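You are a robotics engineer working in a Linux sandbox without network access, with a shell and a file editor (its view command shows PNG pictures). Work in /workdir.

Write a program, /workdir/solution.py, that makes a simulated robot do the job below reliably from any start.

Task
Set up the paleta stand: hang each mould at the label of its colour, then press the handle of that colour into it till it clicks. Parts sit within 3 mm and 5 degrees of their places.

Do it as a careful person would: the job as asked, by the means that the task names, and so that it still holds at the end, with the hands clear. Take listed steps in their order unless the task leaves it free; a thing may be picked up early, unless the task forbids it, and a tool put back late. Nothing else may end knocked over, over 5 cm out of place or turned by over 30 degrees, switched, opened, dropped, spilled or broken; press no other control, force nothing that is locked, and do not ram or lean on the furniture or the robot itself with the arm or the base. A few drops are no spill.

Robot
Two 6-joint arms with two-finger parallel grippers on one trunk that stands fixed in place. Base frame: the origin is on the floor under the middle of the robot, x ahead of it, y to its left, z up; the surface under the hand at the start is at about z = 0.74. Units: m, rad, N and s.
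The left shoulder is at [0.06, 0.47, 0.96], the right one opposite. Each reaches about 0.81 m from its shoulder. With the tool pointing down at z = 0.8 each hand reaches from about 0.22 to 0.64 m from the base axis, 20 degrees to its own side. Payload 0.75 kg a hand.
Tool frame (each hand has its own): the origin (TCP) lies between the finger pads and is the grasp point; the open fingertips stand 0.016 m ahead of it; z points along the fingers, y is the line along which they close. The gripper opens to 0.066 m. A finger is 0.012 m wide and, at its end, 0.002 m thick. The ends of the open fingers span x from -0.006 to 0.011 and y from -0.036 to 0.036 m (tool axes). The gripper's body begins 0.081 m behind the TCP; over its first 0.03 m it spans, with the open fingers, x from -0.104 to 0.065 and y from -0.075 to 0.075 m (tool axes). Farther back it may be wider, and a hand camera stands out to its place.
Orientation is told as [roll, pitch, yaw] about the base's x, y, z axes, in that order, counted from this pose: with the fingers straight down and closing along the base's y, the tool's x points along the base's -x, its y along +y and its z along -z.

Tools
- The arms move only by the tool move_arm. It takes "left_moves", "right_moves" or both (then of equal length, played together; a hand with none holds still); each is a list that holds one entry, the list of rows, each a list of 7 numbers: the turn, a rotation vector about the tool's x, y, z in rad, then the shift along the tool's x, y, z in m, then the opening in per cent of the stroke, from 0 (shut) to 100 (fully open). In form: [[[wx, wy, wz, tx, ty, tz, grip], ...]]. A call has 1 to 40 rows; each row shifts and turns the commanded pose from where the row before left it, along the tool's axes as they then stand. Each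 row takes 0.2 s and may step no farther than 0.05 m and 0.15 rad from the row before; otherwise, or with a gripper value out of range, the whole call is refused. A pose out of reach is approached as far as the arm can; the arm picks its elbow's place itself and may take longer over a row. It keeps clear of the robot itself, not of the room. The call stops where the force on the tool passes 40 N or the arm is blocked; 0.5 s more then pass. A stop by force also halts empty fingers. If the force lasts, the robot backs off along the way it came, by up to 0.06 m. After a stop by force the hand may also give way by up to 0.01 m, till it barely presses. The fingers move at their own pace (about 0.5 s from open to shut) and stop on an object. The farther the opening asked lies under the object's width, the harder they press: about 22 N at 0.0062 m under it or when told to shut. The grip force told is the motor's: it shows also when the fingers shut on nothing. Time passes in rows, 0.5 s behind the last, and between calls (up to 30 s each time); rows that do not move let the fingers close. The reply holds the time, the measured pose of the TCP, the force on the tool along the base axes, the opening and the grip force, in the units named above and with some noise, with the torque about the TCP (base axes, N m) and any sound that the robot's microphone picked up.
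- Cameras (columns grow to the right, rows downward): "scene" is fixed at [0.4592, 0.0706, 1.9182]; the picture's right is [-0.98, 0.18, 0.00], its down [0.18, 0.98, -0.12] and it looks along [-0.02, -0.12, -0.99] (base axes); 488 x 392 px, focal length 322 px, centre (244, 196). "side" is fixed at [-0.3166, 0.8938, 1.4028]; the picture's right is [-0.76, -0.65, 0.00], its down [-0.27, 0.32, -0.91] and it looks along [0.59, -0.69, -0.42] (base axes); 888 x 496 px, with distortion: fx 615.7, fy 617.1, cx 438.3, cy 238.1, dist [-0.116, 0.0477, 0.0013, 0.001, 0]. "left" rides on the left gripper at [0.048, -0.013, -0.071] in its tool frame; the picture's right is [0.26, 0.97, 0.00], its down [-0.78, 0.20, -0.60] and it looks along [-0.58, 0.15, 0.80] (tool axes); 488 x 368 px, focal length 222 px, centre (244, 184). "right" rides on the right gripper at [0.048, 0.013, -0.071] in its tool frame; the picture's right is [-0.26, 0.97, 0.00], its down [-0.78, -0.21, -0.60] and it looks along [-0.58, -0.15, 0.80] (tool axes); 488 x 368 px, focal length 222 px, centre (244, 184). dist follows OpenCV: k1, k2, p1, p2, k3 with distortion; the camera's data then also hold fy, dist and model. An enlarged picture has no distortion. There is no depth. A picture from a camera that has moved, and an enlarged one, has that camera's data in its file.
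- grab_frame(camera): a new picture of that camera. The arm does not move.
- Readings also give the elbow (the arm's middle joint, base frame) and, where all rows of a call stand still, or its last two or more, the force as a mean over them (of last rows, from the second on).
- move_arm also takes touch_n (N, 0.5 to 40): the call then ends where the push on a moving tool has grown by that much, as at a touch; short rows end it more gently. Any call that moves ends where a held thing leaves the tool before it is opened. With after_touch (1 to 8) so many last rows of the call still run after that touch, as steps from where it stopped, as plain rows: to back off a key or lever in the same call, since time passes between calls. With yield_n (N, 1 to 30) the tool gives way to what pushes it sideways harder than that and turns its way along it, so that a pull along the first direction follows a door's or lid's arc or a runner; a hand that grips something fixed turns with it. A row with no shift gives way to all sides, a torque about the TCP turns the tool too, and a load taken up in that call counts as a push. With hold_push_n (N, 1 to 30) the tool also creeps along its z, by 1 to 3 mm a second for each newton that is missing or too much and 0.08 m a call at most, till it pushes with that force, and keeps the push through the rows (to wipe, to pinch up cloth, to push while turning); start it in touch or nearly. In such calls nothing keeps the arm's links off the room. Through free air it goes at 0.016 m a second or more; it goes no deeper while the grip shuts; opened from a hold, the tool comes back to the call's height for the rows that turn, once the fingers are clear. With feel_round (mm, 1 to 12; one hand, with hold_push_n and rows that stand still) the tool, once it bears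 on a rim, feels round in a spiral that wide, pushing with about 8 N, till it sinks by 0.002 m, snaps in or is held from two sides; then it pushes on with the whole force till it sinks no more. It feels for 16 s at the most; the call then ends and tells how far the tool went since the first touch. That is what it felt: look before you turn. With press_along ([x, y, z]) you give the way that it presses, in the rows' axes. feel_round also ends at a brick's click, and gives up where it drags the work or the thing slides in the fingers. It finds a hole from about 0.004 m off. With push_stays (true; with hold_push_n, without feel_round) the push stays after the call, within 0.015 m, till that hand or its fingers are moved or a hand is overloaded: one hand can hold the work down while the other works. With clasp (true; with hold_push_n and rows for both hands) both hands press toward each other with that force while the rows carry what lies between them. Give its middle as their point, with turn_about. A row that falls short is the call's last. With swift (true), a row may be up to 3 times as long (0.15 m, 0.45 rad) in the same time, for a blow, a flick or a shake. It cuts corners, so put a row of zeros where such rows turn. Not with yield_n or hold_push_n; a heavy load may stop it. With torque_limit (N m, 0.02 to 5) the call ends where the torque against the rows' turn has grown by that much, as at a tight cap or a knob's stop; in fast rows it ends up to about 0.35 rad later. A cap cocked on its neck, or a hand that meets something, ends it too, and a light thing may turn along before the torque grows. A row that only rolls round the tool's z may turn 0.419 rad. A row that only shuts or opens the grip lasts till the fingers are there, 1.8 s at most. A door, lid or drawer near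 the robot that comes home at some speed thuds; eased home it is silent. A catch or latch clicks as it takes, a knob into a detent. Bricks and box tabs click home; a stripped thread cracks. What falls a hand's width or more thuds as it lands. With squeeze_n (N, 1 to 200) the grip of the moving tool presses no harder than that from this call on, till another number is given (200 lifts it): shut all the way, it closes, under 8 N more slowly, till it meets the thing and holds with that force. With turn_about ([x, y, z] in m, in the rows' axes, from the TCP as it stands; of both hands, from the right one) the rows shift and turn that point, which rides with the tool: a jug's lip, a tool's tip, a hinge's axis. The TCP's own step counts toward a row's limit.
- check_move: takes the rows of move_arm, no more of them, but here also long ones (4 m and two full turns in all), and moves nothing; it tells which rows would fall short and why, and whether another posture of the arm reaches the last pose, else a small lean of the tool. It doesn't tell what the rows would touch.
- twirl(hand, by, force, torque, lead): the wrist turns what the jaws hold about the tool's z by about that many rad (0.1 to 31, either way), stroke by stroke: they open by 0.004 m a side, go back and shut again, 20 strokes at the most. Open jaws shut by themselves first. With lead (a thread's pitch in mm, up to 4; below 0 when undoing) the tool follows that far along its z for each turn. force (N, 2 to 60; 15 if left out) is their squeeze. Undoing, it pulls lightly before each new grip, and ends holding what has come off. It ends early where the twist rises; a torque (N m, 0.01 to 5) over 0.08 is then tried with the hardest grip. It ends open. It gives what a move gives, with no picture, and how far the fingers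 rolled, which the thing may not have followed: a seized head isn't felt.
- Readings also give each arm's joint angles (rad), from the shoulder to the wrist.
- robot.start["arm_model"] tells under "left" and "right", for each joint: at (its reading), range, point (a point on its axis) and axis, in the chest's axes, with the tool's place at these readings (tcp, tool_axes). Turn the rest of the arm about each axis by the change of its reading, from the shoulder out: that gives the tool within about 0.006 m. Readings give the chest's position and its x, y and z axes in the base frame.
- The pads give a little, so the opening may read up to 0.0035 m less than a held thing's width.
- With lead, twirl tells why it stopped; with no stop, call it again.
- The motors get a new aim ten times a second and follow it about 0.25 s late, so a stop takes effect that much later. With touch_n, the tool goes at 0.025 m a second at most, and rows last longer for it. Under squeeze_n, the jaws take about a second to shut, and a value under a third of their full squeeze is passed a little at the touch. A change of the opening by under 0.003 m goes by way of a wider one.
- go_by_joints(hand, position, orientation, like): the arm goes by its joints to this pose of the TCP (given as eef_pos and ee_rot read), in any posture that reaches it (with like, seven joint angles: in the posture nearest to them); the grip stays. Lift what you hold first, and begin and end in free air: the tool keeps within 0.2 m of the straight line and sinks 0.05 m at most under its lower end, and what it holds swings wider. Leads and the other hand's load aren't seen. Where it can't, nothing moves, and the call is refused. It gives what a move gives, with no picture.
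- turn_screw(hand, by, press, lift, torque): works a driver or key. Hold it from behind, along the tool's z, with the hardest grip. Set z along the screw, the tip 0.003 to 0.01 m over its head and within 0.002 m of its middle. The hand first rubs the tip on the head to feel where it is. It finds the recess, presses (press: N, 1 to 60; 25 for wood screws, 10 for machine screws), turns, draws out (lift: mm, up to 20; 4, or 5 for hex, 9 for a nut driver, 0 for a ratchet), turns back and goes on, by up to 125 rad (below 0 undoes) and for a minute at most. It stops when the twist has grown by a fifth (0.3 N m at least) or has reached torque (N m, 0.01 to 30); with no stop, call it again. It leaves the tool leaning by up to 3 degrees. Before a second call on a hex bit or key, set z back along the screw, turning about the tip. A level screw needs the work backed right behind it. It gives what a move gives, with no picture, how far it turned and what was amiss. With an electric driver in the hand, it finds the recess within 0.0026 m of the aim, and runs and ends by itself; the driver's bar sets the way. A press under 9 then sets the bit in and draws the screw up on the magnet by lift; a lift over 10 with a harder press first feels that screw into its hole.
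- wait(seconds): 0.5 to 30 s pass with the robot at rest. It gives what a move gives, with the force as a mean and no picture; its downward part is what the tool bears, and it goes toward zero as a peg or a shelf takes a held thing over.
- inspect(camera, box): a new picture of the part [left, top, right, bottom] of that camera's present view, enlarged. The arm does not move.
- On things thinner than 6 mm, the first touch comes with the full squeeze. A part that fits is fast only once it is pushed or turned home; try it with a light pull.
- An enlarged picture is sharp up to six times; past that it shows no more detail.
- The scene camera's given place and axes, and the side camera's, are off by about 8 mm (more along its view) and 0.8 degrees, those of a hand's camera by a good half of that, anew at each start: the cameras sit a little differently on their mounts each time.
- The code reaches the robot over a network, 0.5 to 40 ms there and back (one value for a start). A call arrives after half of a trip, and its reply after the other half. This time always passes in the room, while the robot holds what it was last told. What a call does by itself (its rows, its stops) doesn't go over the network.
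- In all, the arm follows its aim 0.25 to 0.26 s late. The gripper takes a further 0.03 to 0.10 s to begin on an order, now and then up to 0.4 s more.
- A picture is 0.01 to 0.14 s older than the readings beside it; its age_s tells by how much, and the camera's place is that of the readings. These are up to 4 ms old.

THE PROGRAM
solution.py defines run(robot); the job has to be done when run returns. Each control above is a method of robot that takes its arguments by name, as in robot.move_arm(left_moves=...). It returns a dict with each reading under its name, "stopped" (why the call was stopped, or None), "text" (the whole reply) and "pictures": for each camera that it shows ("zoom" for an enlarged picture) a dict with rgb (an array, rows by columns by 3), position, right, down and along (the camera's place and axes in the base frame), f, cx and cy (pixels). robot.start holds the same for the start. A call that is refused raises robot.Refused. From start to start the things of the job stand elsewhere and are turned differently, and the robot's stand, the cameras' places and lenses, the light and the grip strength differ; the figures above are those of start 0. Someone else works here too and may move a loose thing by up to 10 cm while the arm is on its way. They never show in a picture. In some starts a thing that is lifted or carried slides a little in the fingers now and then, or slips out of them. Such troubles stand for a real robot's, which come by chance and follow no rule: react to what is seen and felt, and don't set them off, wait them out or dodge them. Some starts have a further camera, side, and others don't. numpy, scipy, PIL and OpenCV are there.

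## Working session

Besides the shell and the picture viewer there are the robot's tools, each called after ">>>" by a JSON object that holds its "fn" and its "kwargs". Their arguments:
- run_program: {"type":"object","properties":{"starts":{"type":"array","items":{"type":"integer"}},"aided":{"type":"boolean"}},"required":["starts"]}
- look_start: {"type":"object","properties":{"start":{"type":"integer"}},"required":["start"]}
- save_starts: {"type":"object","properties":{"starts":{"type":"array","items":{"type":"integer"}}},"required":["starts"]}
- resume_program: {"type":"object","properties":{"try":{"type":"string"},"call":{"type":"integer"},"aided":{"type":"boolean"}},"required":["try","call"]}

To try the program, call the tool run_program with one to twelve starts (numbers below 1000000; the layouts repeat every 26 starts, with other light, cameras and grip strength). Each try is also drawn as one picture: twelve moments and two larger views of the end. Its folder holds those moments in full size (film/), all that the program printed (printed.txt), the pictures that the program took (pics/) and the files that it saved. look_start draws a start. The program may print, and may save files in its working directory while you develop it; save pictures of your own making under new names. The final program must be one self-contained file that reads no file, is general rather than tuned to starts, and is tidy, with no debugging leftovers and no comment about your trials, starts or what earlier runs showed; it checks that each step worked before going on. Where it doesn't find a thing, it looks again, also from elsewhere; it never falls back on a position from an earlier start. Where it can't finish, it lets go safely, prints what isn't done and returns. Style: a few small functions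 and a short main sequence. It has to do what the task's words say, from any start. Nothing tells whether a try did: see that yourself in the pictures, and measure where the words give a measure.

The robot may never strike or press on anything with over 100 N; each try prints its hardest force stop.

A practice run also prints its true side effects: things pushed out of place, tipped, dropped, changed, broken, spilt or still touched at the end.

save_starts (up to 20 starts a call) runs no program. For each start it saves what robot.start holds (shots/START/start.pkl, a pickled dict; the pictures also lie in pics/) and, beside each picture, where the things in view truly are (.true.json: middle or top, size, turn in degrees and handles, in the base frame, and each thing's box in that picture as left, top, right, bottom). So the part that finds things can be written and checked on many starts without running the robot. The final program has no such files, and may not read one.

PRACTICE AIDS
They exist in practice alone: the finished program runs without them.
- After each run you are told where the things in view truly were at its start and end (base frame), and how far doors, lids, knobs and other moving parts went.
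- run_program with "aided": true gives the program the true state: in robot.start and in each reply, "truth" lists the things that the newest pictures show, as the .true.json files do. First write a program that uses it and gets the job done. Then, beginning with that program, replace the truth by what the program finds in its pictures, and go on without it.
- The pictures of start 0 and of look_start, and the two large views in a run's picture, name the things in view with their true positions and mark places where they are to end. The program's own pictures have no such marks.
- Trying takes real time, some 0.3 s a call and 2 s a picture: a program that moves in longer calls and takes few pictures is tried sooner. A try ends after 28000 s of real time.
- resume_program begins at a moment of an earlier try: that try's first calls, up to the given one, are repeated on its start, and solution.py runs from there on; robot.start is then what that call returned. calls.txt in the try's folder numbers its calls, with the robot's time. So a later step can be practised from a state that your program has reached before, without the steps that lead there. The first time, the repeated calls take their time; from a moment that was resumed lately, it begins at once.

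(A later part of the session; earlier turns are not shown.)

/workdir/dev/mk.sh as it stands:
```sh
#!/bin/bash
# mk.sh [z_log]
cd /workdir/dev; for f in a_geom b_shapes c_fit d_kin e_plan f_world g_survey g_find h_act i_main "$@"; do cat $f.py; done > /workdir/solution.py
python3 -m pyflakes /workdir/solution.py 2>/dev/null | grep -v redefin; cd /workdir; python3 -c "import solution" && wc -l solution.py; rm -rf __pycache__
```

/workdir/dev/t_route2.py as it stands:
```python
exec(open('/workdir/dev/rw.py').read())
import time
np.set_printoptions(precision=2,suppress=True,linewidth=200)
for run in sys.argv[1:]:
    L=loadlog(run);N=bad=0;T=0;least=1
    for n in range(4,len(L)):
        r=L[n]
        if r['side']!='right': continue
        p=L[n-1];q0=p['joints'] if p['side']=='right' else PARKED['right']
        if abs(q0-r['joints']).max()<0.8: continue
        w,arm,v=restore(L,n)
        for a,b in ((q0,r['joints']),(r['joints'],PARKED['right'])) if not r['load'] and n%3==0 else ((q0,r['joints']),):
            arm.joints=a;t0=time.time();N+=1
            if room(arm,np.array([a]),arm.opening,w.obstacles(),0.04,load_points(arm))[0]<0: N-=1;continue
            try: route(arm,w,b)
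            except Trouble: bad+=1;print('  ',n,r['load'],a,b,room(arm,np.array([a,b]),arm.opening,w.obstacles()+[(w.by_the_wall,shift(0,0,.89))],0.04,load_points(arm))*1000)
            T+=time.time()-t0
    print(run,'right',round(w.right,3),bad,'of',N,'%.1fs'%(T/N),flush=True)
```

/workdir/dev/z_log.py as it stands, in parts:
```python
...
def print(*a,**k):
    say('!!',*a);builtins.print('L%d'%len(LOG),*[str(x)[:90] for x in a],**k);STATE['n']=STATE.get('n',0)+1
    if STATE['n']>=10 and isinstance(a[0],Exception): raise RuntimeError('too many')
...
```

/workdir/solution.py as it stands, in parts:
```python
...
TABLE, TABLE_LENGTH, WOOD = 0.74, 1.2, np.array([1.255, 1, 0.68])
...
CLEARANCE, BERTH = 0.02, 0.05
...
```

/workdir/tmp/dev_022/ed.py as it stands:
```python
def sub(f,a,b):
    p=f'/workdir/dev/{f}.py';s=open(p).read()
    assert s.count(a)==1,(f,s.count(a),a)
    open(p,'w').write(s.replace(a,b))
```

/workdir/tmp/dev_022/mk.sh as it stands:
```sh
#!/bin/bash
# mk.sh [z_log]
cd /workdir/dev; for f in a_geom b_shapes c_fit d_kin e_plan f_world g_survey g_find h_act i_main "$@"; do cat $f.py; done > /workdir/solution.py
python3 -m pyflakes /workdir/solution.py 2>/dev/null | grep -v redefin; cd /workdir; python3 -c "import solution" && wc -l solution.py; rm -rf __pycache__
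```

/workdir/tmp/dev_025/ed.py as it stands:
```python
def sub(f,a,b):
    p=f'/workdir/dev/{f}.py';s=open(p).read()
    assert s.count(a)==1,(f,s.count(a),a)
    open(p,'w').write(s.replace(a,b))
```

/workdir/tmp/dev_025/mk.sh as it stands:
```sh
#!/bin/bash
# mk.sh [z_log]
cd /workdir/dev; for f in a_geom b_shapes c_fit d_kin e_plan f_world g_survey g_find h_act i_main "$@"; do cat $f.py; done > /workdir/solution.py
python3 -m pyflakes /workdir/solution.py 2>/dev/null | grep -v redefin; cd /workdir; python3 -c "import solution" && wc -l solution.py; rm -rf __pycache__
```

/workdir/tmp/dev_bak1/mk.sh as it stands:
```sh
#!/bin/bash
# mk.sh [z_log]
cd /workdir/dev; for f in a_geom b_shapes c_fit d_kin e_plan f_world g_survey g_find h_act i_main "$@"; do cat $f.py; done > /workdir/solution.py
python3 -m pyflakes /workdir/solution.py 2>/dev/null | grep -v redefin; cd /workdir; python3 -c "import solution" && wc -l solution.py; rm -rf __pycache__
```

```bash
cd /workdir/dev; python3 - <<'EOF'
from ed import sub
sub('h_act','CLEARANCE, BERTH = 0.02, 0.05\n','CLEARANCE, BERTH, HIGH_UP = 0.02, 0.05, TABLE + 0.15\n')
sub('h_act','for height in (0, TABLE + 0.15)}','for height in (0, HIGH_UP)}')
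sub('h_act','height=TABLE + 0.15):','height=HIGH_UP):')
sub('h_act','From some height up, the wall gets a wider berth too.','High up, or else at any height, the wall gets a wider berth too.')
EOF
RUNS=$(ls -d /workdir/runs/039_* /workdir/runs/050_* | xargs -n1 basename); (OMP_NUM_THREADS=1 timeout 500 python3 t_route3.py new $RUNS > /tmp/new.txt 2>&1 &); OMP_NUM_THREADS=1 timeout 400 python3 t_route2.py $(ls -d /workdir/runs/050_* /workdir/runs/055_* | xargs -n1 basename) | cut -c1-200; sleep 25; cat /tmp/new.txt; ./mk.sh; cp ../solution.py final_candidate_5.py; diff final_candidate_4.py final_candidate_5.py
```

```text
050_start1018 right -0.66 0 of 20 0.2s
   101 pink handle [-0.3  -0.62  1.85  0.    2.    0.  ] [0.22 0.69 1.18 0.06 1.35 0.9 ] [40.   27.07]
050_start1023 right -0.687 1 of 16 0.3s
050_start1026 right -0.635 0 of 11 0.1s
050_start1031 right -0.635 0 of 15 0.2s
050_start1033 right -0.635 0 of 16 0.1s
050_start19 right -0.635 0 of 12 0.1s
050_start25 right -0.615 0 of 13 0.3s
050_start288 right -0.64 0 of 14 0.4s
050_start3 right -0.645 0 of 16 0.2s
050_start71 right -0.63 0 of 19 0.1s
   125 white handle [-0.3  -0.62  1.85  0.    2.    0.  ] [ 1.06  0.6   1.65 -1.77  1.21 -0.83] [-2.48 30.  ]
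050_start81 right -0.63 1 of 17 0.3s
   132 pink handle [-0.3  -0.62  1.85  0.    2.    0.  ] [ 0.35  0.91  0.95 -0.09  0.98  0.31] [12.07  1.71]
050_start82 right -0.63 1 of 26 0.3s
055_start3023 right -0.685 0 of 31 0.6s
055_start3024 right -0.67 0 of 26 0.3s
1778 solution.py
770c770,772
<     tools = part.pose @ held.poses
---
>     """The marks of these grasps for taking the part up. The table, the first obstacle, is no higher than its underside."""
>     sunk = np.clip(TABLE - apply(part.pose, part.shape.corners)[:, 2].min(), 0, 4 * MM)
>     tools, obstacles = part.pose @ held.poses, [(obstacles[0][0], shift(0, 0, -sunk)), *obstacles[1:]]
929c931
<         self.by_the_wall = (Shape([block(-500, 1200, -1000, right / MM + 25, top + 150, 2000)], spacing=1), np.eye(4))
---
>         self.by_the_wall = Shape([block(-500, 1200, -1000, right / MM + 25, 0, 2000)], spacing=1)
1340c1342
< CLEARANCE, BERTH = 0.02, 0.05
---
> CLEARANCE, BERTH, HIGH_UP = 0.02, 0.05, TABLE + 0.15
1348c1350
<     berth and keeps away from the table's edges.
---
>     berth and keeps away from the table's edges. High up, or else at any height, the wall gets a wider berth too.
1350,1353c1352,1359
<     obstacles = world.obstacles() + [world.by_the_wall]
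<     opening, load = max(arm.opening, arm.told("opening")), load_points(arm)
<     ends = np.array([arm.joints, goal])
<     tips, had = arm.frames(ends)[-1][:, :3, 3], room(arm, ends, opening, obstacles, 2 * CLEARANCE, load)
---
>     opening, load, ends = max(arm.opening, arm.told("opening")), load_points(arm), np.array([arm.joints, goal])
>     tips = arm.frames(ends)[-1][:, :3, 3]
> 
>     def rooms(joints, height):
>         groups = world.obstacles(), [(world.by_the_wall, shift(0, 0, height))]
>         return np.array([room(arm, joints, opening, obstacles, 2 * CLEARANCE, load) for obstacles in groups])
> 
>     had = {height: np.minimum.accumulate(rooms(ends, height))[:, None] - MM for height in (0, HIGH_UP)}
1359c1365
<     def free(a, b, widening, care):
---
>     def free(a, b, widening, care=0, height=HIGH_UP):
1367c1373
<         needed = np.minimum((had - MM + widening * away).min(1), CLEARANCE)
---
>         needed = np.minimum((had[height] + widening * away).min(2), CLEARANCE)
1371c1377
<         return out and over.all() and (room(arm, joints, opening, obstacles, 2 * CLEARANCE, load) > needed).all()
---
>         return out and over.all() and (rooms(joints, height) > needed).all()
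1382,1383c1388,1389
<     careful = [(0.2, 1), (0.2, 0.65)] if arm.load else [(0.2, 0)]
<     for demands, size in itertools.product([*careful, (0.2, 0), (0.1, 0), (0.05, 0)], (0.4, 0.7, 1)):
---
>     careful = [(0.2, 1), (0.2, 0.65)] if arm.load else [(0.2,)]
>     for demands, size in itertools.product([*careful, (0.2,), (0.1,), (0.05,), (0.1, 0, 0)], (0.4, 0.7, 1)):
```

```bash
cat /tmp/new.txt; cd /workdir; cmp solution.py dev/final_candidate_5.py && echo clean
```

```text
new 301 fail 2 edge [  2  17  69  38 173] nearer than ends 6 tight berth 17 5 mean z,len,t [1.02 2.7  0.3 ] max t 4.5
clean
```

>>> {"fn": "run_program", "kwargs": {"starts": [3026,3027,3028,3029,3030,3031,3032,3033,3034,3035,3036,3037]}}

```text
start 3026: the program ran to its end; ended at 683 s after 561 calls; force stops 0; side effects: none; picture: runs/056_start3026/film.png
truly, at the start (base frame, m): paleta stand middle [0.584, -0.136, 0.779], turned -84.0 degrees; green paleta mould middle [0.498, 0.144, 0.765], turned -90.0 degrees; pink paleta mould middle [0.498, 0.288, 0.765], turned -90.0 degrees; yellow paleta mould middle [0.498, 0.072, 0.765], turned -90.0 degrees; white paleta mould middle [0.498, 0.216, 0.765], turned -90.0 degrees; green paleta handle middle [0.415, -0.483, 0.807], turned 82.0 degrees; pink paleta handle middle [0.707, -0.479, 0.758], turned 27.0 degrees; yellow paleta handle middle [0.449, -0.3, 0.758], turned -119.0 degrees; white paleta handle middle [0.618, -0.424, 0.756], turned 85.0 degrees; handle holder middle [0.49, -0.453, 0.78], turned -94.0 degrees; mould board middle [0.498, 0.18, 0.748], turned -90.0 degrees; paleta leaflet middle [0.785, -0.188, 0.873], turned -89.0 degrees
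truly, at the end (base frame, m): paleta stand middle [0.584, -0.136, 0.779], turned -84.0 degrees; green paleta mould middle [0.572, -0.031, 0.796], turned 97.0 degrees; pink paleta mould middle [0.58, -0.1, 0.796], turned 96.0 degrees; yellow paleta mould middle [0.589, -0.17, 0.796], turned 96.0 degrees; white paleta mould middle [0.596, -0.239, 0.796], turned 96.0 degrees; green paleta handle middle [0.572, -0.031, 0.831], turned -83.0 degrees; pink paleta handle middle [0.58, -0.1, 0.831], turned 96.0 degrees; yellow paleta handle middle [0.589, -0.17, 0.831], turned 96.0 degrees; white paleta handle middle [0.596, -0.239, 0.831], turned -84.0 degrees
the right arm was stopped: stopped in row 1 (right hand): the held thing left the tool; the commanded pose is now the measured one
the yellow mould has slid in the fingers
the white handle has slid in the fingers
the white handle is not seen in the hand

start 3027: the program ran to its end; ended at 542 s after 452 calls; force stops 0; side effects: none; picture: runs/056_start3027/film.png
truly, at the start (base frame, m): paleta stand middle [0.419, -0.058, 0.779], turned -86.0 degrees; green paleta mould middle [0.428, 0.251, 0.765], turned -95.0 degrees; pink paleta mould middle [0.441, 0.394, 0.765], turned -95.0 degrees; yellow paleta mould middle [0.421, 0.179, 0.765], turned -95.0 degrees; white paleta mould middle [0.434, 0.322, 0.765], turned -95.0 degrees; green paleta handle middle [0.24, -0.233, 0.771], turned -154.0 degrees; pink paleta handle middle [0.506, -0.365, 0.756], turned 128.0 degrees; yellow paleta handle middle [0.258, -0.165, 0.758], turned 71.0 degrees; white paleta handle middle [0.506, -0.279, 0.756], turned -75.0 degrees; handle holder middle [0.385, -0.332, 0.78], turned -92.0 degrees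; mould board middle [0.431, 0.287, 0.748], turned -95.0 degrees; paleta leaflet middle [0.672, -0.031, 0.873], turned -100.0 degrees
truly, at the end (base frame, m): paleta stand middle [0.419, -0.058, 0.779], turned -86.0 degrees; green paleta mould middle [0.412, 0.048, 0.796], turned 94.0 degrees; pink paleta mould middle [0.416, -0.022, 0.796], turned 94.0 degrees; yellow paleta mould middle [0.421, -0.093, 0.796], turned 95.0 degrees; white paleta mould middle [0.427, -0.162, 0.796], turned 94.0 degrees; green paleta handle middle [0.412, 0.048, 0.831], turned 94.0 degrees; pink paleta handle middle [0.416, -0.022, 0.831], turned 93.0 degrees; yellow paleta handle middle [0.421, -0.093, 0.831], turned -85.0 degrees; white paleta handle middle [0.427, -0.162, 0.831], turned 94.0 degrees

start 3028: the program ran to its end; ended at 478 s after 411 calls; force stops 0; side effects: none; picture: runs/056_start3028/film.png
truly, at the start (base frame, m): paleta stand middle [0.553, 0.013, 0.779], turned -86.0 degrees; green paleta mould middle [0.495, 0.3, 0.765], turned -93.0 degrees; pink paleta mould middle [0.502, 0.444, 0.765], turned -93.0 degrees; yellow paleta mould middle [0.492, 0.228, 0.765], turned -93.0 degrees; white paleta mould middle [0.498, 0.372, 0.765], turned -93.0 degrees; green paleta handle middle [0.383, -0.277, 0.758], turned -159.0 degrees; pink paleta handle middle [0.513, -0.449, 0.758], turned -59.0 degrees; yellow paleta handle middle [0.329, -0.203, 0.756], turned -31.0 degrees; white paleta handle middle [0.586, -0.251, 0.816], turned -106.0 degrees; handle holder middle [0.535, -0.284, 0.78], turned -106.0 degrees
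truly, at the end (base frame, m): paleta stand middle [0.553, 0.013, 0.779], turned -86.0 degrees; green paleta mould middle [0.546, 0.117, 0.796], turned 94.0 degrees; pink paleta mould middle [0.551, 0.047, 0.796], turned 94.0 degrees; yellow paleta mould middle [0.556, -0.021, 0.796], turned 95.0 degrees; white paleta mould middle [0.561, -0.091, 0.796], turned 94.0 degrees; green paleta handle middle [0.546, 0.117, 0.831], turned 94.0 degrees; pink paleta handle middle [0.551, 0.047, 0.831], turned -85.0 degrees; yellow paleta handle middle [0.556, -0.021, 0.831], turned -86.0 degrees; white paleta handle middle [0.561, -0.091, 0.831], turned -86.0 degrees

start 3029: the program ran to its end; ended at 525 s after 434 calls; force stops 0; side effects: none; picture: runs/056_start3029/film.png
truly, at the start (base frame, m): paleta stand middle [0.551, -0.01, 0.779], turned 92.0 degrees; green paleta mould middle [0.481, 0.3, 0.765], turned -95.0 degrees; pink paleta mould middle [0.492, 0.443, 0.765], turned -95.0 degrees; yellow paleta mould middle [0.475, 0.228, 0.765], turned -95.0 degrees; white paleta mould middle [0.486, 0.371, 0.765], turned -95.0 degrees; green paleta handle middle [0.388, -0.477, 0.758], turned 146.0 degrees; pink paleta handle middle [0.564, -0.449, 0.758], turned 84.0 degrees; yellow paleta handle middle [0.362, -0.374, 0.758], turned 167.0 degrees; white paleta handle middle [0.516, -0.25, 0.816], turned -93.0 degrees; handle holder middle [0.474, -0.293, 0.78], turned -93.0 degrees; mould board middle [0.484, 0.335, 0.748], turned -95.0 degrees; paleta leaflet middle [0.76, -0.034, 0.873], turned -98.0 degrees
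truly, at the end (base frame, m): paleta stand middle [0.551, -0.01, 0.779], turned 92.0 degrees; green paleta mould middle [0.555, -0.114, 0.796], turned 92.0 degrees; pink paleta mould middle [0.552, -0.044, 0.796], turned 93.0 degrees; yellow paleta mould middle [0.549, 0.026, 0.796], turned 93.0 degrees; white paleta mould middle [0.547, 0.096, 0.796], turned 92.0 degrees; green paleta handle middle [0.555, -0.114, 0.831], turned -87.0 degrees; pink paleta handle middle [0.552, -0.044, 0.831], turned 93.0 degrees; yellow paleta handle middle [0.549, 0.026, 0.831], turned -87.0 degrees; white paleta handle middle [0.547, 0.096, 0.831], turned 93.0 degrees
the white mould has slid in the fingers
the green handle has slid in the fingers

start 3030: the program ran to its end; ended at 656 s after 502 calls; force stops 0; side effects: none; picture: runs/056_start3030/film.png
truly, at the start (base frame, m): paleta stand middle [0.529, -0.142, 0.779], turned -85.0 degrees; green paleta mould middle [0.517, 0.142, 0.765], turned -92.0 degrees; pink paleta mould middle [0.522, 0.286, 0.765], turned -92.0 degrees; yellow paleta mould middle [0.515, 0.07, 0.765], turned -92.0 degrees; white paleta mould middle [0.52, 0.214, 0.765], turned -92.0 degrees; green paleta handle middle [0.517, -0.571, 0.796], turned -160.0 degrees; pink paleta handle middle [0.603, -0.455, 0.753], turned -121.0 degrees; yellow paleta handle middle [0.378, -0.425, 0.796], turned -59.0 degrees; white paleta handle middle [0.552, -0.352, 0.758], turned 4.0 degrees; handle holder middle [0.486, -0.471, 0.78], turned -65.0 degrees; mould board middle [0.519, 0.178, 0.748], turned -92.0 degrees; paleta leaflet middle [0.76, -0.148, 0.873], turned -103.0 degrees
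truly, at the end (base frame, m): paleta stand middle [0.529, -0.141, 0.779], turned -85.0 degrees; green paleta mould middle [0.519, -0.037, 0.796], turned 96.0 degrees; pink paleta mould middle [0.526, -0.106, 0.796], turned 95.0 degrees; yellow paleta mould middle [0.531, -0.176, 0.796], turned 96.0 degrees; white paleta mould middle [0.54, -0.245, 0.796], turned 95.0 degrees; green paleta handle middle [0.519, -0.037, 0.831], turned 97.0 degrees; pink paleta handle middle [0.526, -0.106, 0.831], turned 96.0 degrees; yellow paleta handle middle [0.531, -0.176, 0.831], turned -84.0 degrees; white paleta handle middle [0.54, -0.245, 0.831], turned 96.0 degrees
the right arm was stopped: stopped in row 37 (right hand): the held thing left the tool; the commanded pose is now the measured one

start 3031: the program ran to its end; ended at 433 s after 403 calls; force stops 0; side effects: none; picture: runs/056_start3031/film.png
truly, at the start (base frame, m): paleta stand middle [0.408, -0.116, 0.779], turned -115.0 degrees; green paleta mould middle [0.418, 0.196, 0.765], turned -91.0 degrees; pink paleta mould middle [0.421, 0.339, 0.765], turned -91.0 degrees; yellow paleta mould middle [0.417, 0.124, 0.765], turned -91.0 degrees; white paleta mould middle [0.419, 0.268, 0.765], turned -91.0 degrees; green paleta handle middle [0.338, -0.47, 0.816], turned -93.0 degrees; pink paleta handle middle [0.498, -0.454, 0.756], turned -114.0 degrees; yellow paleta handle middle [0.343, -0.381, 0.816], turned -93.0 degrees; white paleta handle middle [0.546, -0.305, 0.758], turned -18.0 degrees; handle holder middle [0.38, -0.428, 0.78], turned -93.0 degrees; mould board middle [0.419, 0.232, 0.748], turned -91.0 degrees; paleta leaflet middle [0.66, -0.061, 0.873],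 turned -87.0 degrees
truly, at the end (base frame, m): paleta stand middle [0.408, -0.116, 0.779], turned -115.0 degrees; green paleta mould middle [0.453, -0.02, 0.796], turned 65.0 degrees; pink paleta mould middle [0.423, -0.083, 0.796], turned 64.0 degrees; yellow paleta mould middle [0.393, -0.147, 0.796], turned 65.0 degrees; white paleta mould middle [0.364, -0.211, 0.796], turned -115.0 degrees; green paleta handle middle [0.453, -0.02, 0.831], turned 65.0 degrees; pink paleta handle middle [0.423, -0.083, 0.831], turned 64.0 degrees; yellow paleta handle middle [0.393, -0.147, 0.831], turned -115.0 degrees; white paleta handle middle [0.364, -0.211, 0.831], turned -114.0 degrees; handle holder middle [0.38, -0.428, 0.78], turned -93.0 degrees
the white handle has slid in the fingers
the white handle did not click

start 3032: the program ran to its end; ended at 648 s after 484 calls; force stops 0; side effects: none; picture: runs/056_start3032/film.png
truly, at the start (base frame, m): paleta stand middle [0.546, -0.157, 0.779], turned -88.0 degrees; green paleta mould middle [0.486, 0.142, 0.765], turned -95.0 degrees; pink paleta mould middle [0.498, 0.285, 0.765], turned -95.0 degrees; yellow paleta mould middle [0.48, 0.07, 0.765], turned -95.0 degrees; white paleta mould middle [0.492, 0.213, 0.765], turned -95.0 degrees; green paleta handle middle [0.434, -0.485, 0.816], turned -87.0 degrees; pink paleta handle middle [0.619, -0.517, 0.758], turned 172.0 degrees; yellow paleta handle middle [0.462, -0.281, 0.757], turned 112.0 degrees; white paleta handle middle [0.624, -0.426, 0.753], turned -72.0 degrees; mould board middle [0.489, 0.178, 0.748], turned -95.0 degrees; handle holder middle [0.471, -0.438, 0.78], turned -87.0 degrees
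truly, at the end (base frame, m): paleta stand middle [0.546, -0.157, 0.779], turned -88.0 degrees; green paleta mould middle [0.544, -0.051, 0.796], turned 92.0 degrees; pink paleta mould middle [0.546, -0.121, 0.796], turned 92.0 degrees; yellow paleta mould middle [0.547, -0.191, 0.796], turned 92.0 degrees; white paleta mould middle [0.55, -0.261, 0.796], turned 92.0 degrees; green paleta handle middle [0.544, -0.051, 0.831], turned 92.0 degrees; pink paleta handle middle [0.546, -0.121, 0.831], turned -88.0 degrees; yellow paleta handle middle [0.547, -0.191, 0.831], turned 92.0 degrees; white paleta handle middle [0.55, -0.261, 0.831], turned -88.0 degrees
the yellow mould is not where it was
the right arm cannot get there
the green handle is not where it was

start 3033: the program ran to its end; ended at 544 s after 430 calls; force stops 0; side effects: none; picture: runs/056_start3033/film.png
truly, at the start (base frame, m): paleta stand middle [0.439, 0.003, 0.779], turned -95.0 degrees; green paleta mould middle [0.405, 0.295, 0.765], turned -91.0 degrees; pink paleta mould middle [0.409, 0.439, 0.765], turned -91.0 degrees; yellow paleta mould middle [0.404, 0.223, 0.765], turned -91.0 degrees; white paleta mould middle [0.407, 0.367, 0.765], turned -91.0 degrees; green paleta handle middle [0.472, -0.574, 0.758], turned -146.0 degrees; pink paleta handle middle [0.555, -0.297, 0.758], turned -24.0 degrees; yellow paleta handle middle [0.331, -0.18, 0.758], turned -152.0 degrees; white paleta handle middle [0.493, -0.283, 0.758], turned -23.0 degrees; mould board middle [0.406, 0.331, 0.748], turned -91.0 degrees; handle holder middle [0.375, -0.293, 0.78], turned -79.0 degrees; paleta leaflet middle [0.672, -0.024, 0.873], turned -104.0 degrees
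truly, at the end (base frame, m): paleta stand middle [0.439, 0.003, 0.779], turned -95.0 degrees; green paleta mould middle [0.448, 0.107, 0.796], turned 85.0 degrees; pink paleta mould middle [0.443, 0.038, 0.796], turned 86.0 degrees; yellow paleta mould middle [0.437, -0.031, 0.796], turned 85.0 degrees; white paleta mould middle [0.431, -0.101, 0.796], turned 86.0 degrees; green paleta handle middle [0.448, 0.107, 0.831], turned -95.0 degrees; pink paleta handle middle [0.443, 0.038, 0.831], turned -94.0 degrees; yellow paleta handle middle [0.437, -0.031, 0.831], turned 85.0 degrees; white paleta handle middle [0.431, -0.101, 0.831], turned 86.0 degrees
the green handle is not where it was

start 3034: the program ran to its end; ended at 546 s after 419 calls; force stops 0; side effects: none; picture: runs/056_start3034/film.png
truly, at the start (base frame, m): paleta stand middle [0.383, -0.163, 0.779], turned -64.0 degrees; green paleta mould middle [0.379, 0.14, 0.765], turned -68.0 degrees; pink paleta mould middle [0.325, 0.274, 0.765], turned -68.0 degrees; yellow paleta mould middle [0.406, 0.073, 0.765], turned -68.0 degrees; white paleta mould middle [0.352, 0.207, 0.765], turned -68.0 degrees; green paleta handle middle [0.291, -0.515, 0.816], turned -95.0 degrees; pink paleta handle middle [0.457, -0.55, 0.756], turned -8.0 degrees; yellow paleta handle middle [0.299, -0.426, 0.816], turned -95.0 degrees; white paleta handle middle [0.449, -0.455, 0.756], turned 136.0 degrees; mould board middle [0.366, 0.174, 0.748], turned -68.0 degrees; handle holder middle [0.335, -0.474, 0.78], turned -95.0 degrees; paleta leaflet middle [0.637, -0.164, 0.873], turned -90.0 degrees
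truly, at the end (base frame, m): paleta stand middle [0.383, -0.163, 0.779], turned -64.0 degrees; green paleta mould middle [0.336, -0.07, 0.796], turned 116.0 degrees; pink paleta mould middle [0.367, -0.133, 0.796], turned 116.0 degrees; yellow paleta mould middle [0.398, -0.194, 0.796], turned 117.0 degrees; white paleta mould middle [0.429, -0.256, 0.796], turned -64.0 degrees; green paleta handle middle [0.336, -0.07, 0.831], turned 116.0 degrees; pink paleta handle middle [0.367, -0.133, 0.831], turned -64.0 degrees; yellow paleta handle middle [0.398, -0.194, 0.831], turned -63.0 degrees; white paleta handle middle [0.429, -0.256, 0.831], turned 116.0 degrees; handle holder middle [0.335, -0.474, 0.78], turned -95.0 degrees; folded blue t-shirt middle [0.393, 0.548, 0.771], turned -89.0 degrees; folded blue t-shirt middle [0.397, 0.541, 0.75], turned -91.0 degrees

start 3035: the program ran to its end; ended at 448 s after 382 calls; force stops 0; side effects: none; picture: runs/056_start3035/film.png
truly, at the start (base frame, m): paleta stand middle [0.45, 0.013, 0.779], turned -85.0 degrees; green paleta mould middle [0.387, 0.301, 0.765], turned -82.0 degrees; pink paleta mould middle [0.367, 0.444, 0.765], turned -82.0 degrees; yellow paleta mould middle [0.397, 0.23, 0.765], turned -82.0 degrees; white paleta mould middle [0.377, 0.373, 0.765], turned -82.0 degrees; green paleta handle middle [0.269, -0.323, 0.756], turned -131.0 degrees; pink paleta handle middle [0.415, -0.396, 0.796], turned -19.0 degrees; yellow paleta handle middle [0.297, -0.206, 0.796], turned 36.0 degrees; white paleta handle middle [0.496, -0.258, 0.756], turned -57.0 degrees; handle holder middle [0.379, -0.296, 0.78], turned -82.0 degrees; mould board middle [0.382,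 0.337, 0.748], turned -82.0 degrees; paleta leaflet middle [0.679, 0.028, 0.873], turned -95.0 degrees
truly, at the end (base frame, m): paleta stand middle [0.45, 0.013, 0.779], turned -85.0 degrees; green paleta mould middle [0.44, 0.117, 0.796], turned 95.0 degrees; pink paleta mould middle [0.446, 0.048, 0.796], turned 95.0 degrees; yellow paleta mould middle [0.452, -0.022, 0.796], turned 95.0 degrees; white paleta mould middle [0.459, -0.09, 0.796], turned 95.0 degrees; green paleta handle middle [0.44, 0.117, 0.831], turned -85.0 degrees; pink paleta handle middle [0.446, 0.048, 0.831], turned 95.0 degrees; yellow paleta handle middle [0.452, -0.022, 0.831], turned -85.0 degrees; white paleta handle middle [0.459, -0.09, 0.831], turned 95.0 degrees

start 3036: the program ran to its end; ended at 613 s after 520 calls; force stops 0; side effects: none; picture: runs/056_start3036/film.png
truly, at the start (base frame, m): paleta stand middle [0.548, -0.041, 0.779], turned -93.0 degrees; green paleta mould middle [0.511, 0.25, 0.765], turned -87.0 degrees; pink paleta mould middle [0.503, 0.394, 0.765], turned -87.0 degrees; yellow paleta mould middle [0.514, 0.178, 0.765], turned -87.0 degrees; white paleta mould middle [0.507, 0.322, 0.765], turned -87.0 degrees; green paleta handle middle [0.442, -0.44, 0.796], turned 109.0 degrees; pink paleta handle middle [0.596, -0.455, 0.764], turned -83.0 degrees; yellow paleta handle middle [0.372, -0.364, 0.758], turned -16.0 degrees; white paleta handle middle [0.573, -0.211, 0.763], turned 168.0 degrees; mould board middle [0.509, 0.286, 0.748], turned -87.0 degrees; handle holder middle [0.514, -0.355, 0.78], turned -85.0 degrees
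truly, at the end (base frame, m): paleta stand middle [0.548, -0.041, 0.779], turned -94.0 degrees; green paleta mould middle [0.553, 0.065, 0.796], turned 87.0 degrees; pink paleta mould middle [0.55, -0.006, 0.796], turned 87.0 degrees; yellow paleta mould middle [0.546, -0.075, 0.796], turned 87.0 degrees; white paleta mould middle [0.542, -0.145, 0.796], turned 86.0 degrees; green paleta handle middle [0.553, 0.065, 0.831], turned 87.0 degrees; pink paleta handle middle [0.55, -0.006, 0.831], turned 87.0 degrees; yellow paleta handle middle [0.546, -0.075, 0.831], turned 87.0 degrees; white paleta handle middle [0.542, -0.145, 0.831], turned -94.0 degrees
the white handle cannot be grasped
the white handle cannot be grasped
the white handle cannot be grasped
the white handle cannot be grasped
the white handle is not seen in the hand
the white handle has slid in the fingers
the white handle is not where it was

start 3037: the program ran to its end; ended at 484 s after 401 calls; force stops 0; side effects: none; picture: runs/056_start3037/film.png
truly, at the start (base frame, m): paleta stand middle [0.443, -0.167, 0.779], turned -90.0 degrees; green paleta mould middle [0.43, 0.141, 0.765], turned -73.0 degrees; pink paleta mould middle [0.389, 0.279, 0.765], turned -73.0 degrees; yellow paleta mould middle [0.451, 0.072, 0.765], turned -73.0 degrees; white paleta mould middle [0.41, 0.21, 0.765], turned -73.0 degrees; green paleta handle middle [0.258, -0.412, 0.758], turned 28.0 degrees; pink paleta handle middle [0.438, -0.495, 0.816], turned -90.0 degrees; yellow paleta handle middle [0.391, -0.324, 0.77], turned 106.0 degrees; white paleta handle middle [0.525, -0.492, 0.758], turned -160.0 degrees; handle holder middle [0.398, -0.45, 0.78], turned -90.0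 degrees; paleta leaflet middle [0.669, -0.195, 0.873], turned -91.0 degrees; mould board middle [0.42, 0.176, 0.748], turned -73.0 degrees
truly, at the end (base frame, m): paleta stand middle [0.443, -0.167, 0.779], turned -90.0 degrees; green paleta mould middle [0.442, -0.062, 0.796], turned 90.0 degrees; pink paleta mould middle [0.442, -0.132, 0.796], turned 91.0 degrees; yellow paleta mould middle [0.443, -0.202, 0.796], turned 90.0 degrees; white paleta mould middle [0.444, -0.272, 0.796], turned -90.0 degrees; green paleta handle middle [0.442, -0.062, 0.831], turned -89.0 degrees; pink paleta handle middle [0.442, -0.132, 0.831], turned 91.0 degrees; yellow paleta handle middle [0.443, -0.202, 0.831], turned 90.0 degrees; white paleta handle middle [0.444, -0.272, 0.831], turned -90.0 degrees; handle holder middle [0.398, -0.45, 0.78], turned -90.0 degrees
the right arm fell short
```

View /workdir/runs/056_start3036/film.png

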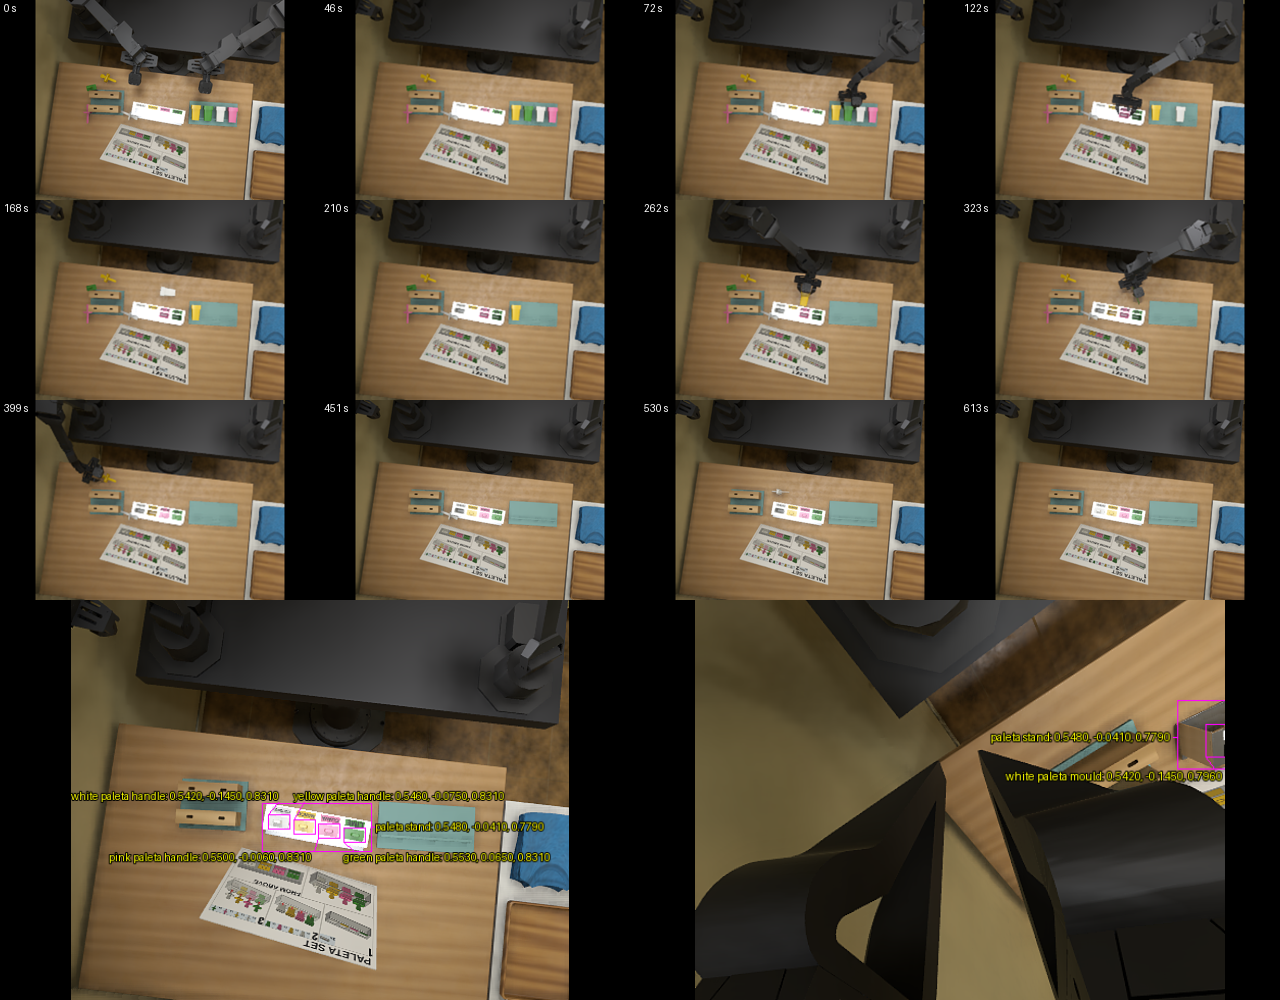

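View /workdir/runs/056_start3031/film.png

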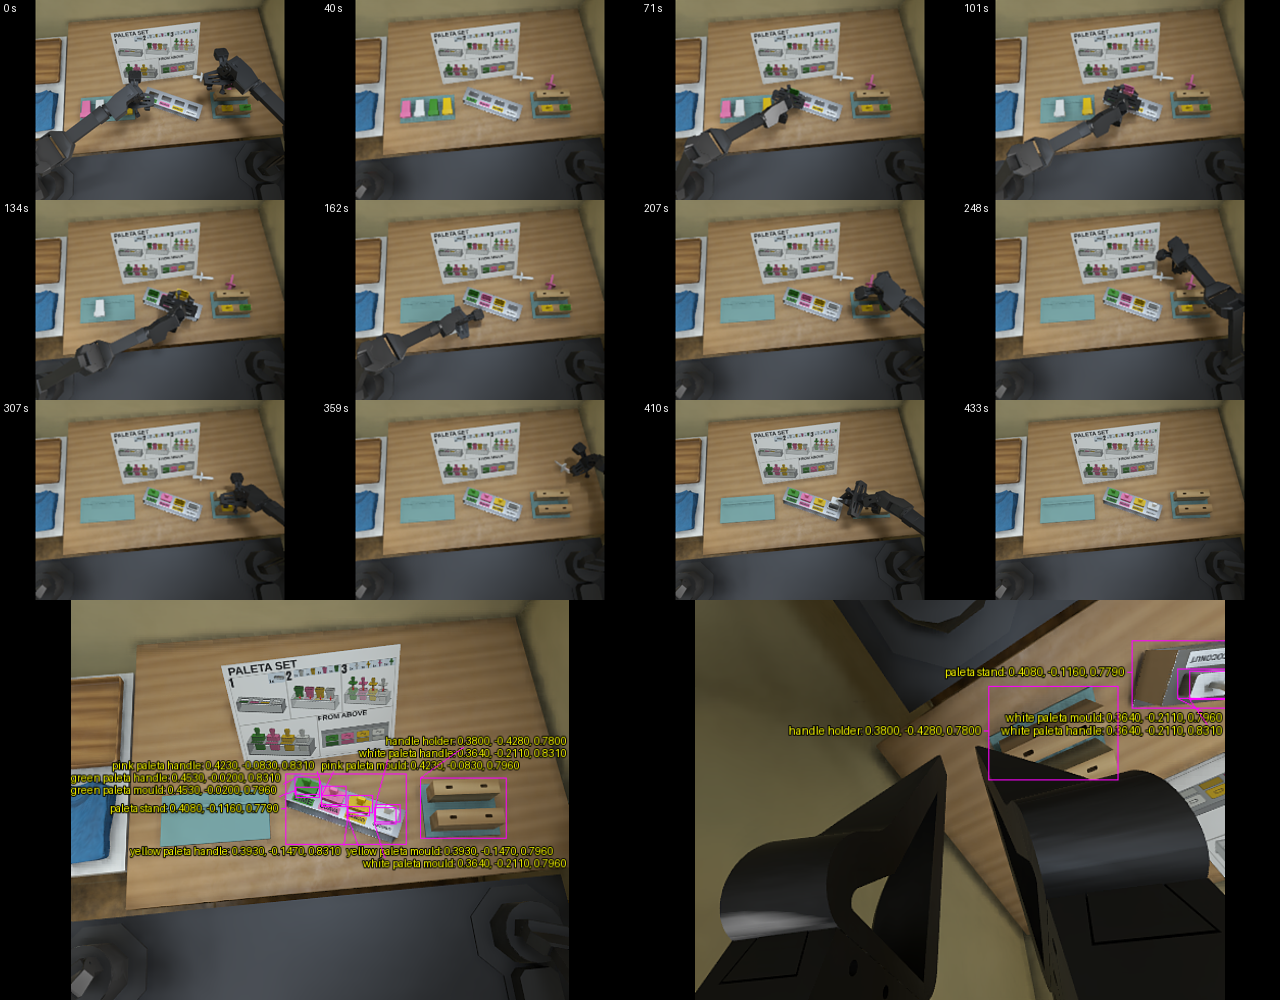

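```bash
python3 - <<'EOF'
import numpy as np
D={3026:((.584,-.136,-84),[(.572,-.031,97),(.58,-.1,96),(.589,-.17,96),(.596,-.239,96)]),
3027:((.419,-.058,-86),[(.412,.048,94),(.416,-.022,93),(.421,-.093,95),(.427,-.162,94)]),
3028:((.553,.013,-86),[(.546,.117,94),(.551,.047,95),(.556,-.021,95),(.561,-.091,94)]),
3029:((.551,-.01,92),[(.555,-.114,93),(.552,-.044,93),(.549,.026,93),(.547,.096,93)]),
3030:((.529,-.141,-85),[(.519,-.037,97),(.526,-.106,96),(.531,-.176,96),(.54,-.245,96)]),
3031:((.408,-.116,-115),[(.453,-.02,65),(.423,-.083,64),(.393,-.147,65),(.364,-.211,66)]),
3032:((.546,-.157,-88),[(.544,-.051,92),(.546,-.121,92),(.547,-.191,92),(.55,-.261,92)]),
3033:((.439,.003,-95),[(.448,.107,85),(.443,.038,86),(.437,-.031,85),(.431,-.101,86)]),
3034:((.383,-.163,-64),[(.336,-.07,116),(.367,-.133,116),(.398,-.194,117),(.429,-.256,116)]),
3035:((.45,.013,-85),[(.44,.117,95),(.446,.048,95),(.452,-.022,95),(.459,-.09,95)]),
3036:((.548,-.041,-94),[(.553,.065,87),(.55,-.006,87),(.546,-.075,87),(.542,-.145,86)]),
3037:((.443,-.167,-90),[(.442,-.062,91),(.442,-.132,91),(.443,-.202,90),(.444,-.272,90)])}
for k,((x,y,a),P) in D.items():
    u=np.array([np.cos(np.radians(a)),np.sin(np.radians(a))])
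    e=[np.hypot(*(np.array(p[:2])-[x,y]-u*s))*1000 for p,s in zip(P,(-.105,-.035,.035,.105))]
    print(k,'worst %.1f mm'%max(e),max(abs((p[2]-a+90)%180-90) for p in P),'deg')
EOF
```

```text
3026 worst 1.8 mm 1 deg
3027 worst 1.3 mm 1 deg
3028 worst 1.1 mm 1 deg
3029 worst 1.3 mm 1 deg
3030 worst 1.9 mm 2 deg
3031 worst 1.3 mm 1 deg
3032 worst 2.0 mm 0 deg
3033 worst 1.4 mm 1 deg
3034 worst 1.7 mm 1 deg
3035 worst 1.6 mm 0 deg
3036 worst 2.6 mm 1 deg
3037 worst 1.0 mm 1 deg
```

```bash
cd /workdir/dev; ./mk.sh z_log
```

```text
1868 solution.py
```

>>> {"fn": "run_program", "kwargs": {"starts": [3036,4050], "aided": true}}

```text
start 3036: the program ran to its end; ended at 513 s after 438 calls; force stops 0; side effects: none; picture: runs/057_start3036/film.png
truly, at the start (base frame, m): paleta stand middle [0.548, -0.041, 0.779], turned -93.0 degrees; green paleta mould middle [0.511, 0.25, 0.765], turned -87.0 degrees; pink paleta mould middle [0.503, 0.394, 0.765], turned -87.0 degrees; yellow paleta mould middle [0.514, 0.178, 0.765], turned -87.0 degrees; white paleta mould middle [0.507, 0.322, 0.765], turned -87.0 degrees; green paleta handle middle [0.442, -0.44, 0.796], turned 109.0 degrees; pink paleta handle middle [0.596, -0.455, 0.764], turned -83.0 degrees; yellow paleta handle middle [0.372, -0.364, 0.758], turned -16.0 degrees; white paleta handle middle [0.573, -0.211, 0.763], turned 168.0 degrees; mould board middle [0.509, 0.286, 0.748], turned -87.0 degrees; handle holder middle [0.514, -0.355, 0.78], turned -85.0 degrees
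truly, at the end (base frame, m): paleta stand middle [0.547, -0.041, 0.779], turned -94.0 degrees; green paleta mould middle [0.554, 0.063, 0.796], turned 87.0 degrees; pink paleta mould middle [0.55, -0.005, 0.796], turned 87.0 degrees; yellow paleta mould middle [0.546, -0.075, 0.796], turned 86.0 degrees; white paleta mould middle [0.54, -0.145, 0.796], turned 87.0 degrees; green paleta handle middle [0.554, 0.063, 0.831], turned -93.0 degrees; pink paleta handle middle [0.55, -0.005, 0.831], turned 87.0 degrees; yellow paleta handle middle [0.546, -0.075, 0.831], turned 87.0 degrees; white paleta handle middle [0.54, -0.145, 0.831], turned -93.0 degrees
L9 the white handle is not where it was
L108 the white handle is not seen in the hand
L111 the white handle has slid in the fingers
whr-20> gml-6 pml-8 yml-9> ymr-3 wml-7> wmr-4 ghr-4> ghl1 phr-4 yhr-2 whr-14> whr2 | looks 127 cpu 121 real 806

start 4050: the program ran to its end; ended at 480 s after 420 calls; force stops 0; side effects: none; picture: runs/057_start4050/film.png
truly, at the start (base frame, m): paleta stand middle [0.548, -0.041, 0.779], turned -93.0 degrees; green paleta mould middle [0.511, 0.25, 0.765], turned -87.0 degrees; pink paleta mould middle [0.503, 0.394, 0.765], turned -87.0 degrees; yellow paleta mould middle [0.514, 0.178, 0.765], turned -87.0 degrees; white paleta mould middle [0.507, 0.322, 0.765], turned -87.0 degrees; green paleta handle middle [0.442, -0.44, 0.796], turned 109.0 degrees; pink paleta handle middle [0.596, -0.455, 0.764], turned -83.0 degrees; yellow paleta handle middle [0.372, -0.364, 0.758], turned -16.0 degrees; white paleta handle middle [0.573, -0.211, 0.763], turned 168.0 degrees; handle holder middle [0.514, -0.355, 0.78], turned -85.0 degrees; mould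 board middle [0.509, 0.286, 0.748], turned -87.0 degrees; paleta leaflet middle [0.76, -0.065, 0.873], turned -99.0 degrees
truly, at the end (base frame, m): paleta stand middle [0.548, -0.041, 0.779], turned -93.0 degrees; green paleta mould middle [0.554, 0.063, 0.796], turned 87.0 degrees; pink paleta mould middle [0.551, -0.005, 0.796], turned 87.0 degrees; yellow paleta mould middle [0.545, -0.075, 0.796], turned 87.0 degrees; white paleta mould middle [0.542, -0.147, 0.796], turned 87.0 degrees; green paleta handle middle [0.554, 0.063, 0.831], turned -94.0 degrees; pink paleta handle middle [0.551, -0.005, 0.831], turned 87.0 degrees; yellow paleta handle middle [0.545, -0.075, 0.831], turned 87.0 degrees; white paleta handle middle [0.572, -0.211, 0.762], turned 169.0 degrees
L74 the green handle is not where it was
L103 the white handle cannot be grasped
L104 the white handle cannot be grasped
L105 the white handle cannot be grasped
L106 the white handle cannot be grasped
L107 the white handle cannot be grasped
L108 the white handle cannot be grasped
L109 the white handle cannot be grasped
L110 the white handle cannot be grasped
L111 the white handle cannot be grasped
ion.py", line 1775, in run
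    print(trouble)
    ~~~~~^^^^^^^^^
  File "solution.py", line 1788, in print
    if STATE['n']>=10 and isinstance(a[0],Exception): raise RuntimeError('too many')
                                                      ^^^^^^^^^^^^^^^^^^^^^^^^^^^^^^
RuntimeError: too many

gml-4 pml-8 wml-8> wmr-1 yml-10> ymr-4 ghr-5> ghl-1 phr-5 yhr-2 | looks 111 cpu 147 real 768
```

```bash
cd /workdir/dev; ./mk.sh; cmp ../solution.py final_candidate_5.py && echo clean; grep -E -B1 "NOWAY|^!!|## pick wh" /workdir/runs/057_start*/log.txt | cut -c24-200
```

```text
1778 solution.py
clean
3036/log.txt-  examined wh wh:114/126
3036/log.txt:## pick wh r-20 w14 p90^> [ 567.  -206.7  760.6]

3036/log.txt-L8 r t62 d [-0.1  0.1  0.1 -0.8 -0.6 -2.7] st:41/44 ho:12/31 wh:60/82 wh:79/79 E[-6.  4. -2.] tilt 83/82 0.2s
3036/log.txt:!! the white handle is not where it was

3036/log.txt-L102 r t416 d [ 0.1  0.2 -0.  -0.1 -0.5 -1.5] st:54/54 wm:35/35 gh:54/57 ph:32/35 yh:52/61 E[-7.  2. -1.] tilt 0/0 0.3s
3036/log.txt:## pick wh r-14 w14 p90v> [ 566.9 -207.5  761.7]

3036/log.txt-L107 r t434 d [0. 0. 0. 0. 0. 0.] st:34/49 ho:23/25 E[-5.  4.  4.] tilt 82/83 rel[0. 1. 5.] 2.9s
3036/log.txt:!! the white handle is not seen in the hand

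3036/log.txt-L110 r t454 d [0. 0. 0. 0. 0. 0.] ho:39/54 E[-6.  5. -2.] tilt 116/107 rel[-0.  1. -1.] 2.3s
3036/log.txt:!! the white handle has slid in the fingers

3036/log.txt-L116 r t479 d [-0.1 -0.1 -0.1  0.3 -0.1 -0.1] ho:39/48 wh:58/61 E[-3. -0.  3.] tilt 70/71 0.1s
3036/log.txt:## pick wh r2 w9 p22v [ 426.5 -520.   766.5]

4050/log.txt-L73 r t313 d [-0.   0.2 -0.1 -0.2 -0.5  1.3] st:82/87 bo:53/72 gm:27/35 pm:26/35 gh:15/52 gh:21/52 [gh 88/101 m79] E[ 1. -2. -1.] tilt 112/112 2.2s
4050/log.txt:!! the green handle is not where it was

4050/log.txt-L102 r t457 d [ 0.1  0.3  0.1  1.  -0.2 -2.9] st:58/59 wm:58/58 gh:54/61 ph:42/42 yh:46/46 E[-3. -2. -0.] tilt 0/0 0.3s
4050/log.txt:!! the white handle cannot be grasped

4050/log.txt-L103 SURVEY le:133/133 st:378/381 ho:212/221 bo:302/324 wm:109/111 gh:54/60 ph:60/60 yh:60/60 wh:104/108
4050/log.txt:!! the white handle cannot be grasped

4050/log.txt-L104 SURVEY le:133/133 st:373/377 ho:209/221 bo:303/324 wm:109/111 gh:55/60 ph:61/61 yh:60/60 wh:103/107
4050/log.txt:!! the white handle cannot be grasped

4050/log.txt-L105 SURVEY le:133/133 st:375/379 ho:209/221 bo:300/324 wm:109/111 gh:55/60 ph:61/61 yh:60/60 wh:104/108
4050/log.txt:!! the white handle cannot be grasped

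4050/log.txt-L106 SURVEY le:133/133 st:374/379 ho:210/221 bo:299/324 wm:109/111 gh:55/60 ph:61/62 yh:60/60 wh:104/107
4050/log.txt:!! the white handle cannot be grasped

4050/log.txt-L107 SURVEY le:133/133 st:376/379 ho:207/221 bo:298/324 wm:109/111 gh:55/60 ph:61/62 yh:60/60 wh:105/107
4050/log.txt:!! the white handle cannot be grasped

4050/log.txt-L108 SURVEY le:133/133 st:376/379 ho:206/221 bo:298/324 wm:108/111 gh:57/60 ph:61/62 yh:60/60 wh:105/107
4050/log.txt:!! the white handle cannot be grasped

4050/log.txt-L109 SURVEY le:133/133 st:375/379 ho:205/221 bo:296/324 wm:107/111 gh:57/60 ph:61/62 yh:60/60 wh:105/107
4050/log.txt:!! the white handle cannot be grasped

4050/log.txt-L110 SURVEY le:133/133 st:375/379 ho:207/221 bo:298/324 wm:107/111 gh:59/60 ph:61/62 yh:60/60 wh:105/107
4050/log.txt:!! the white handle cannot be grasped
```

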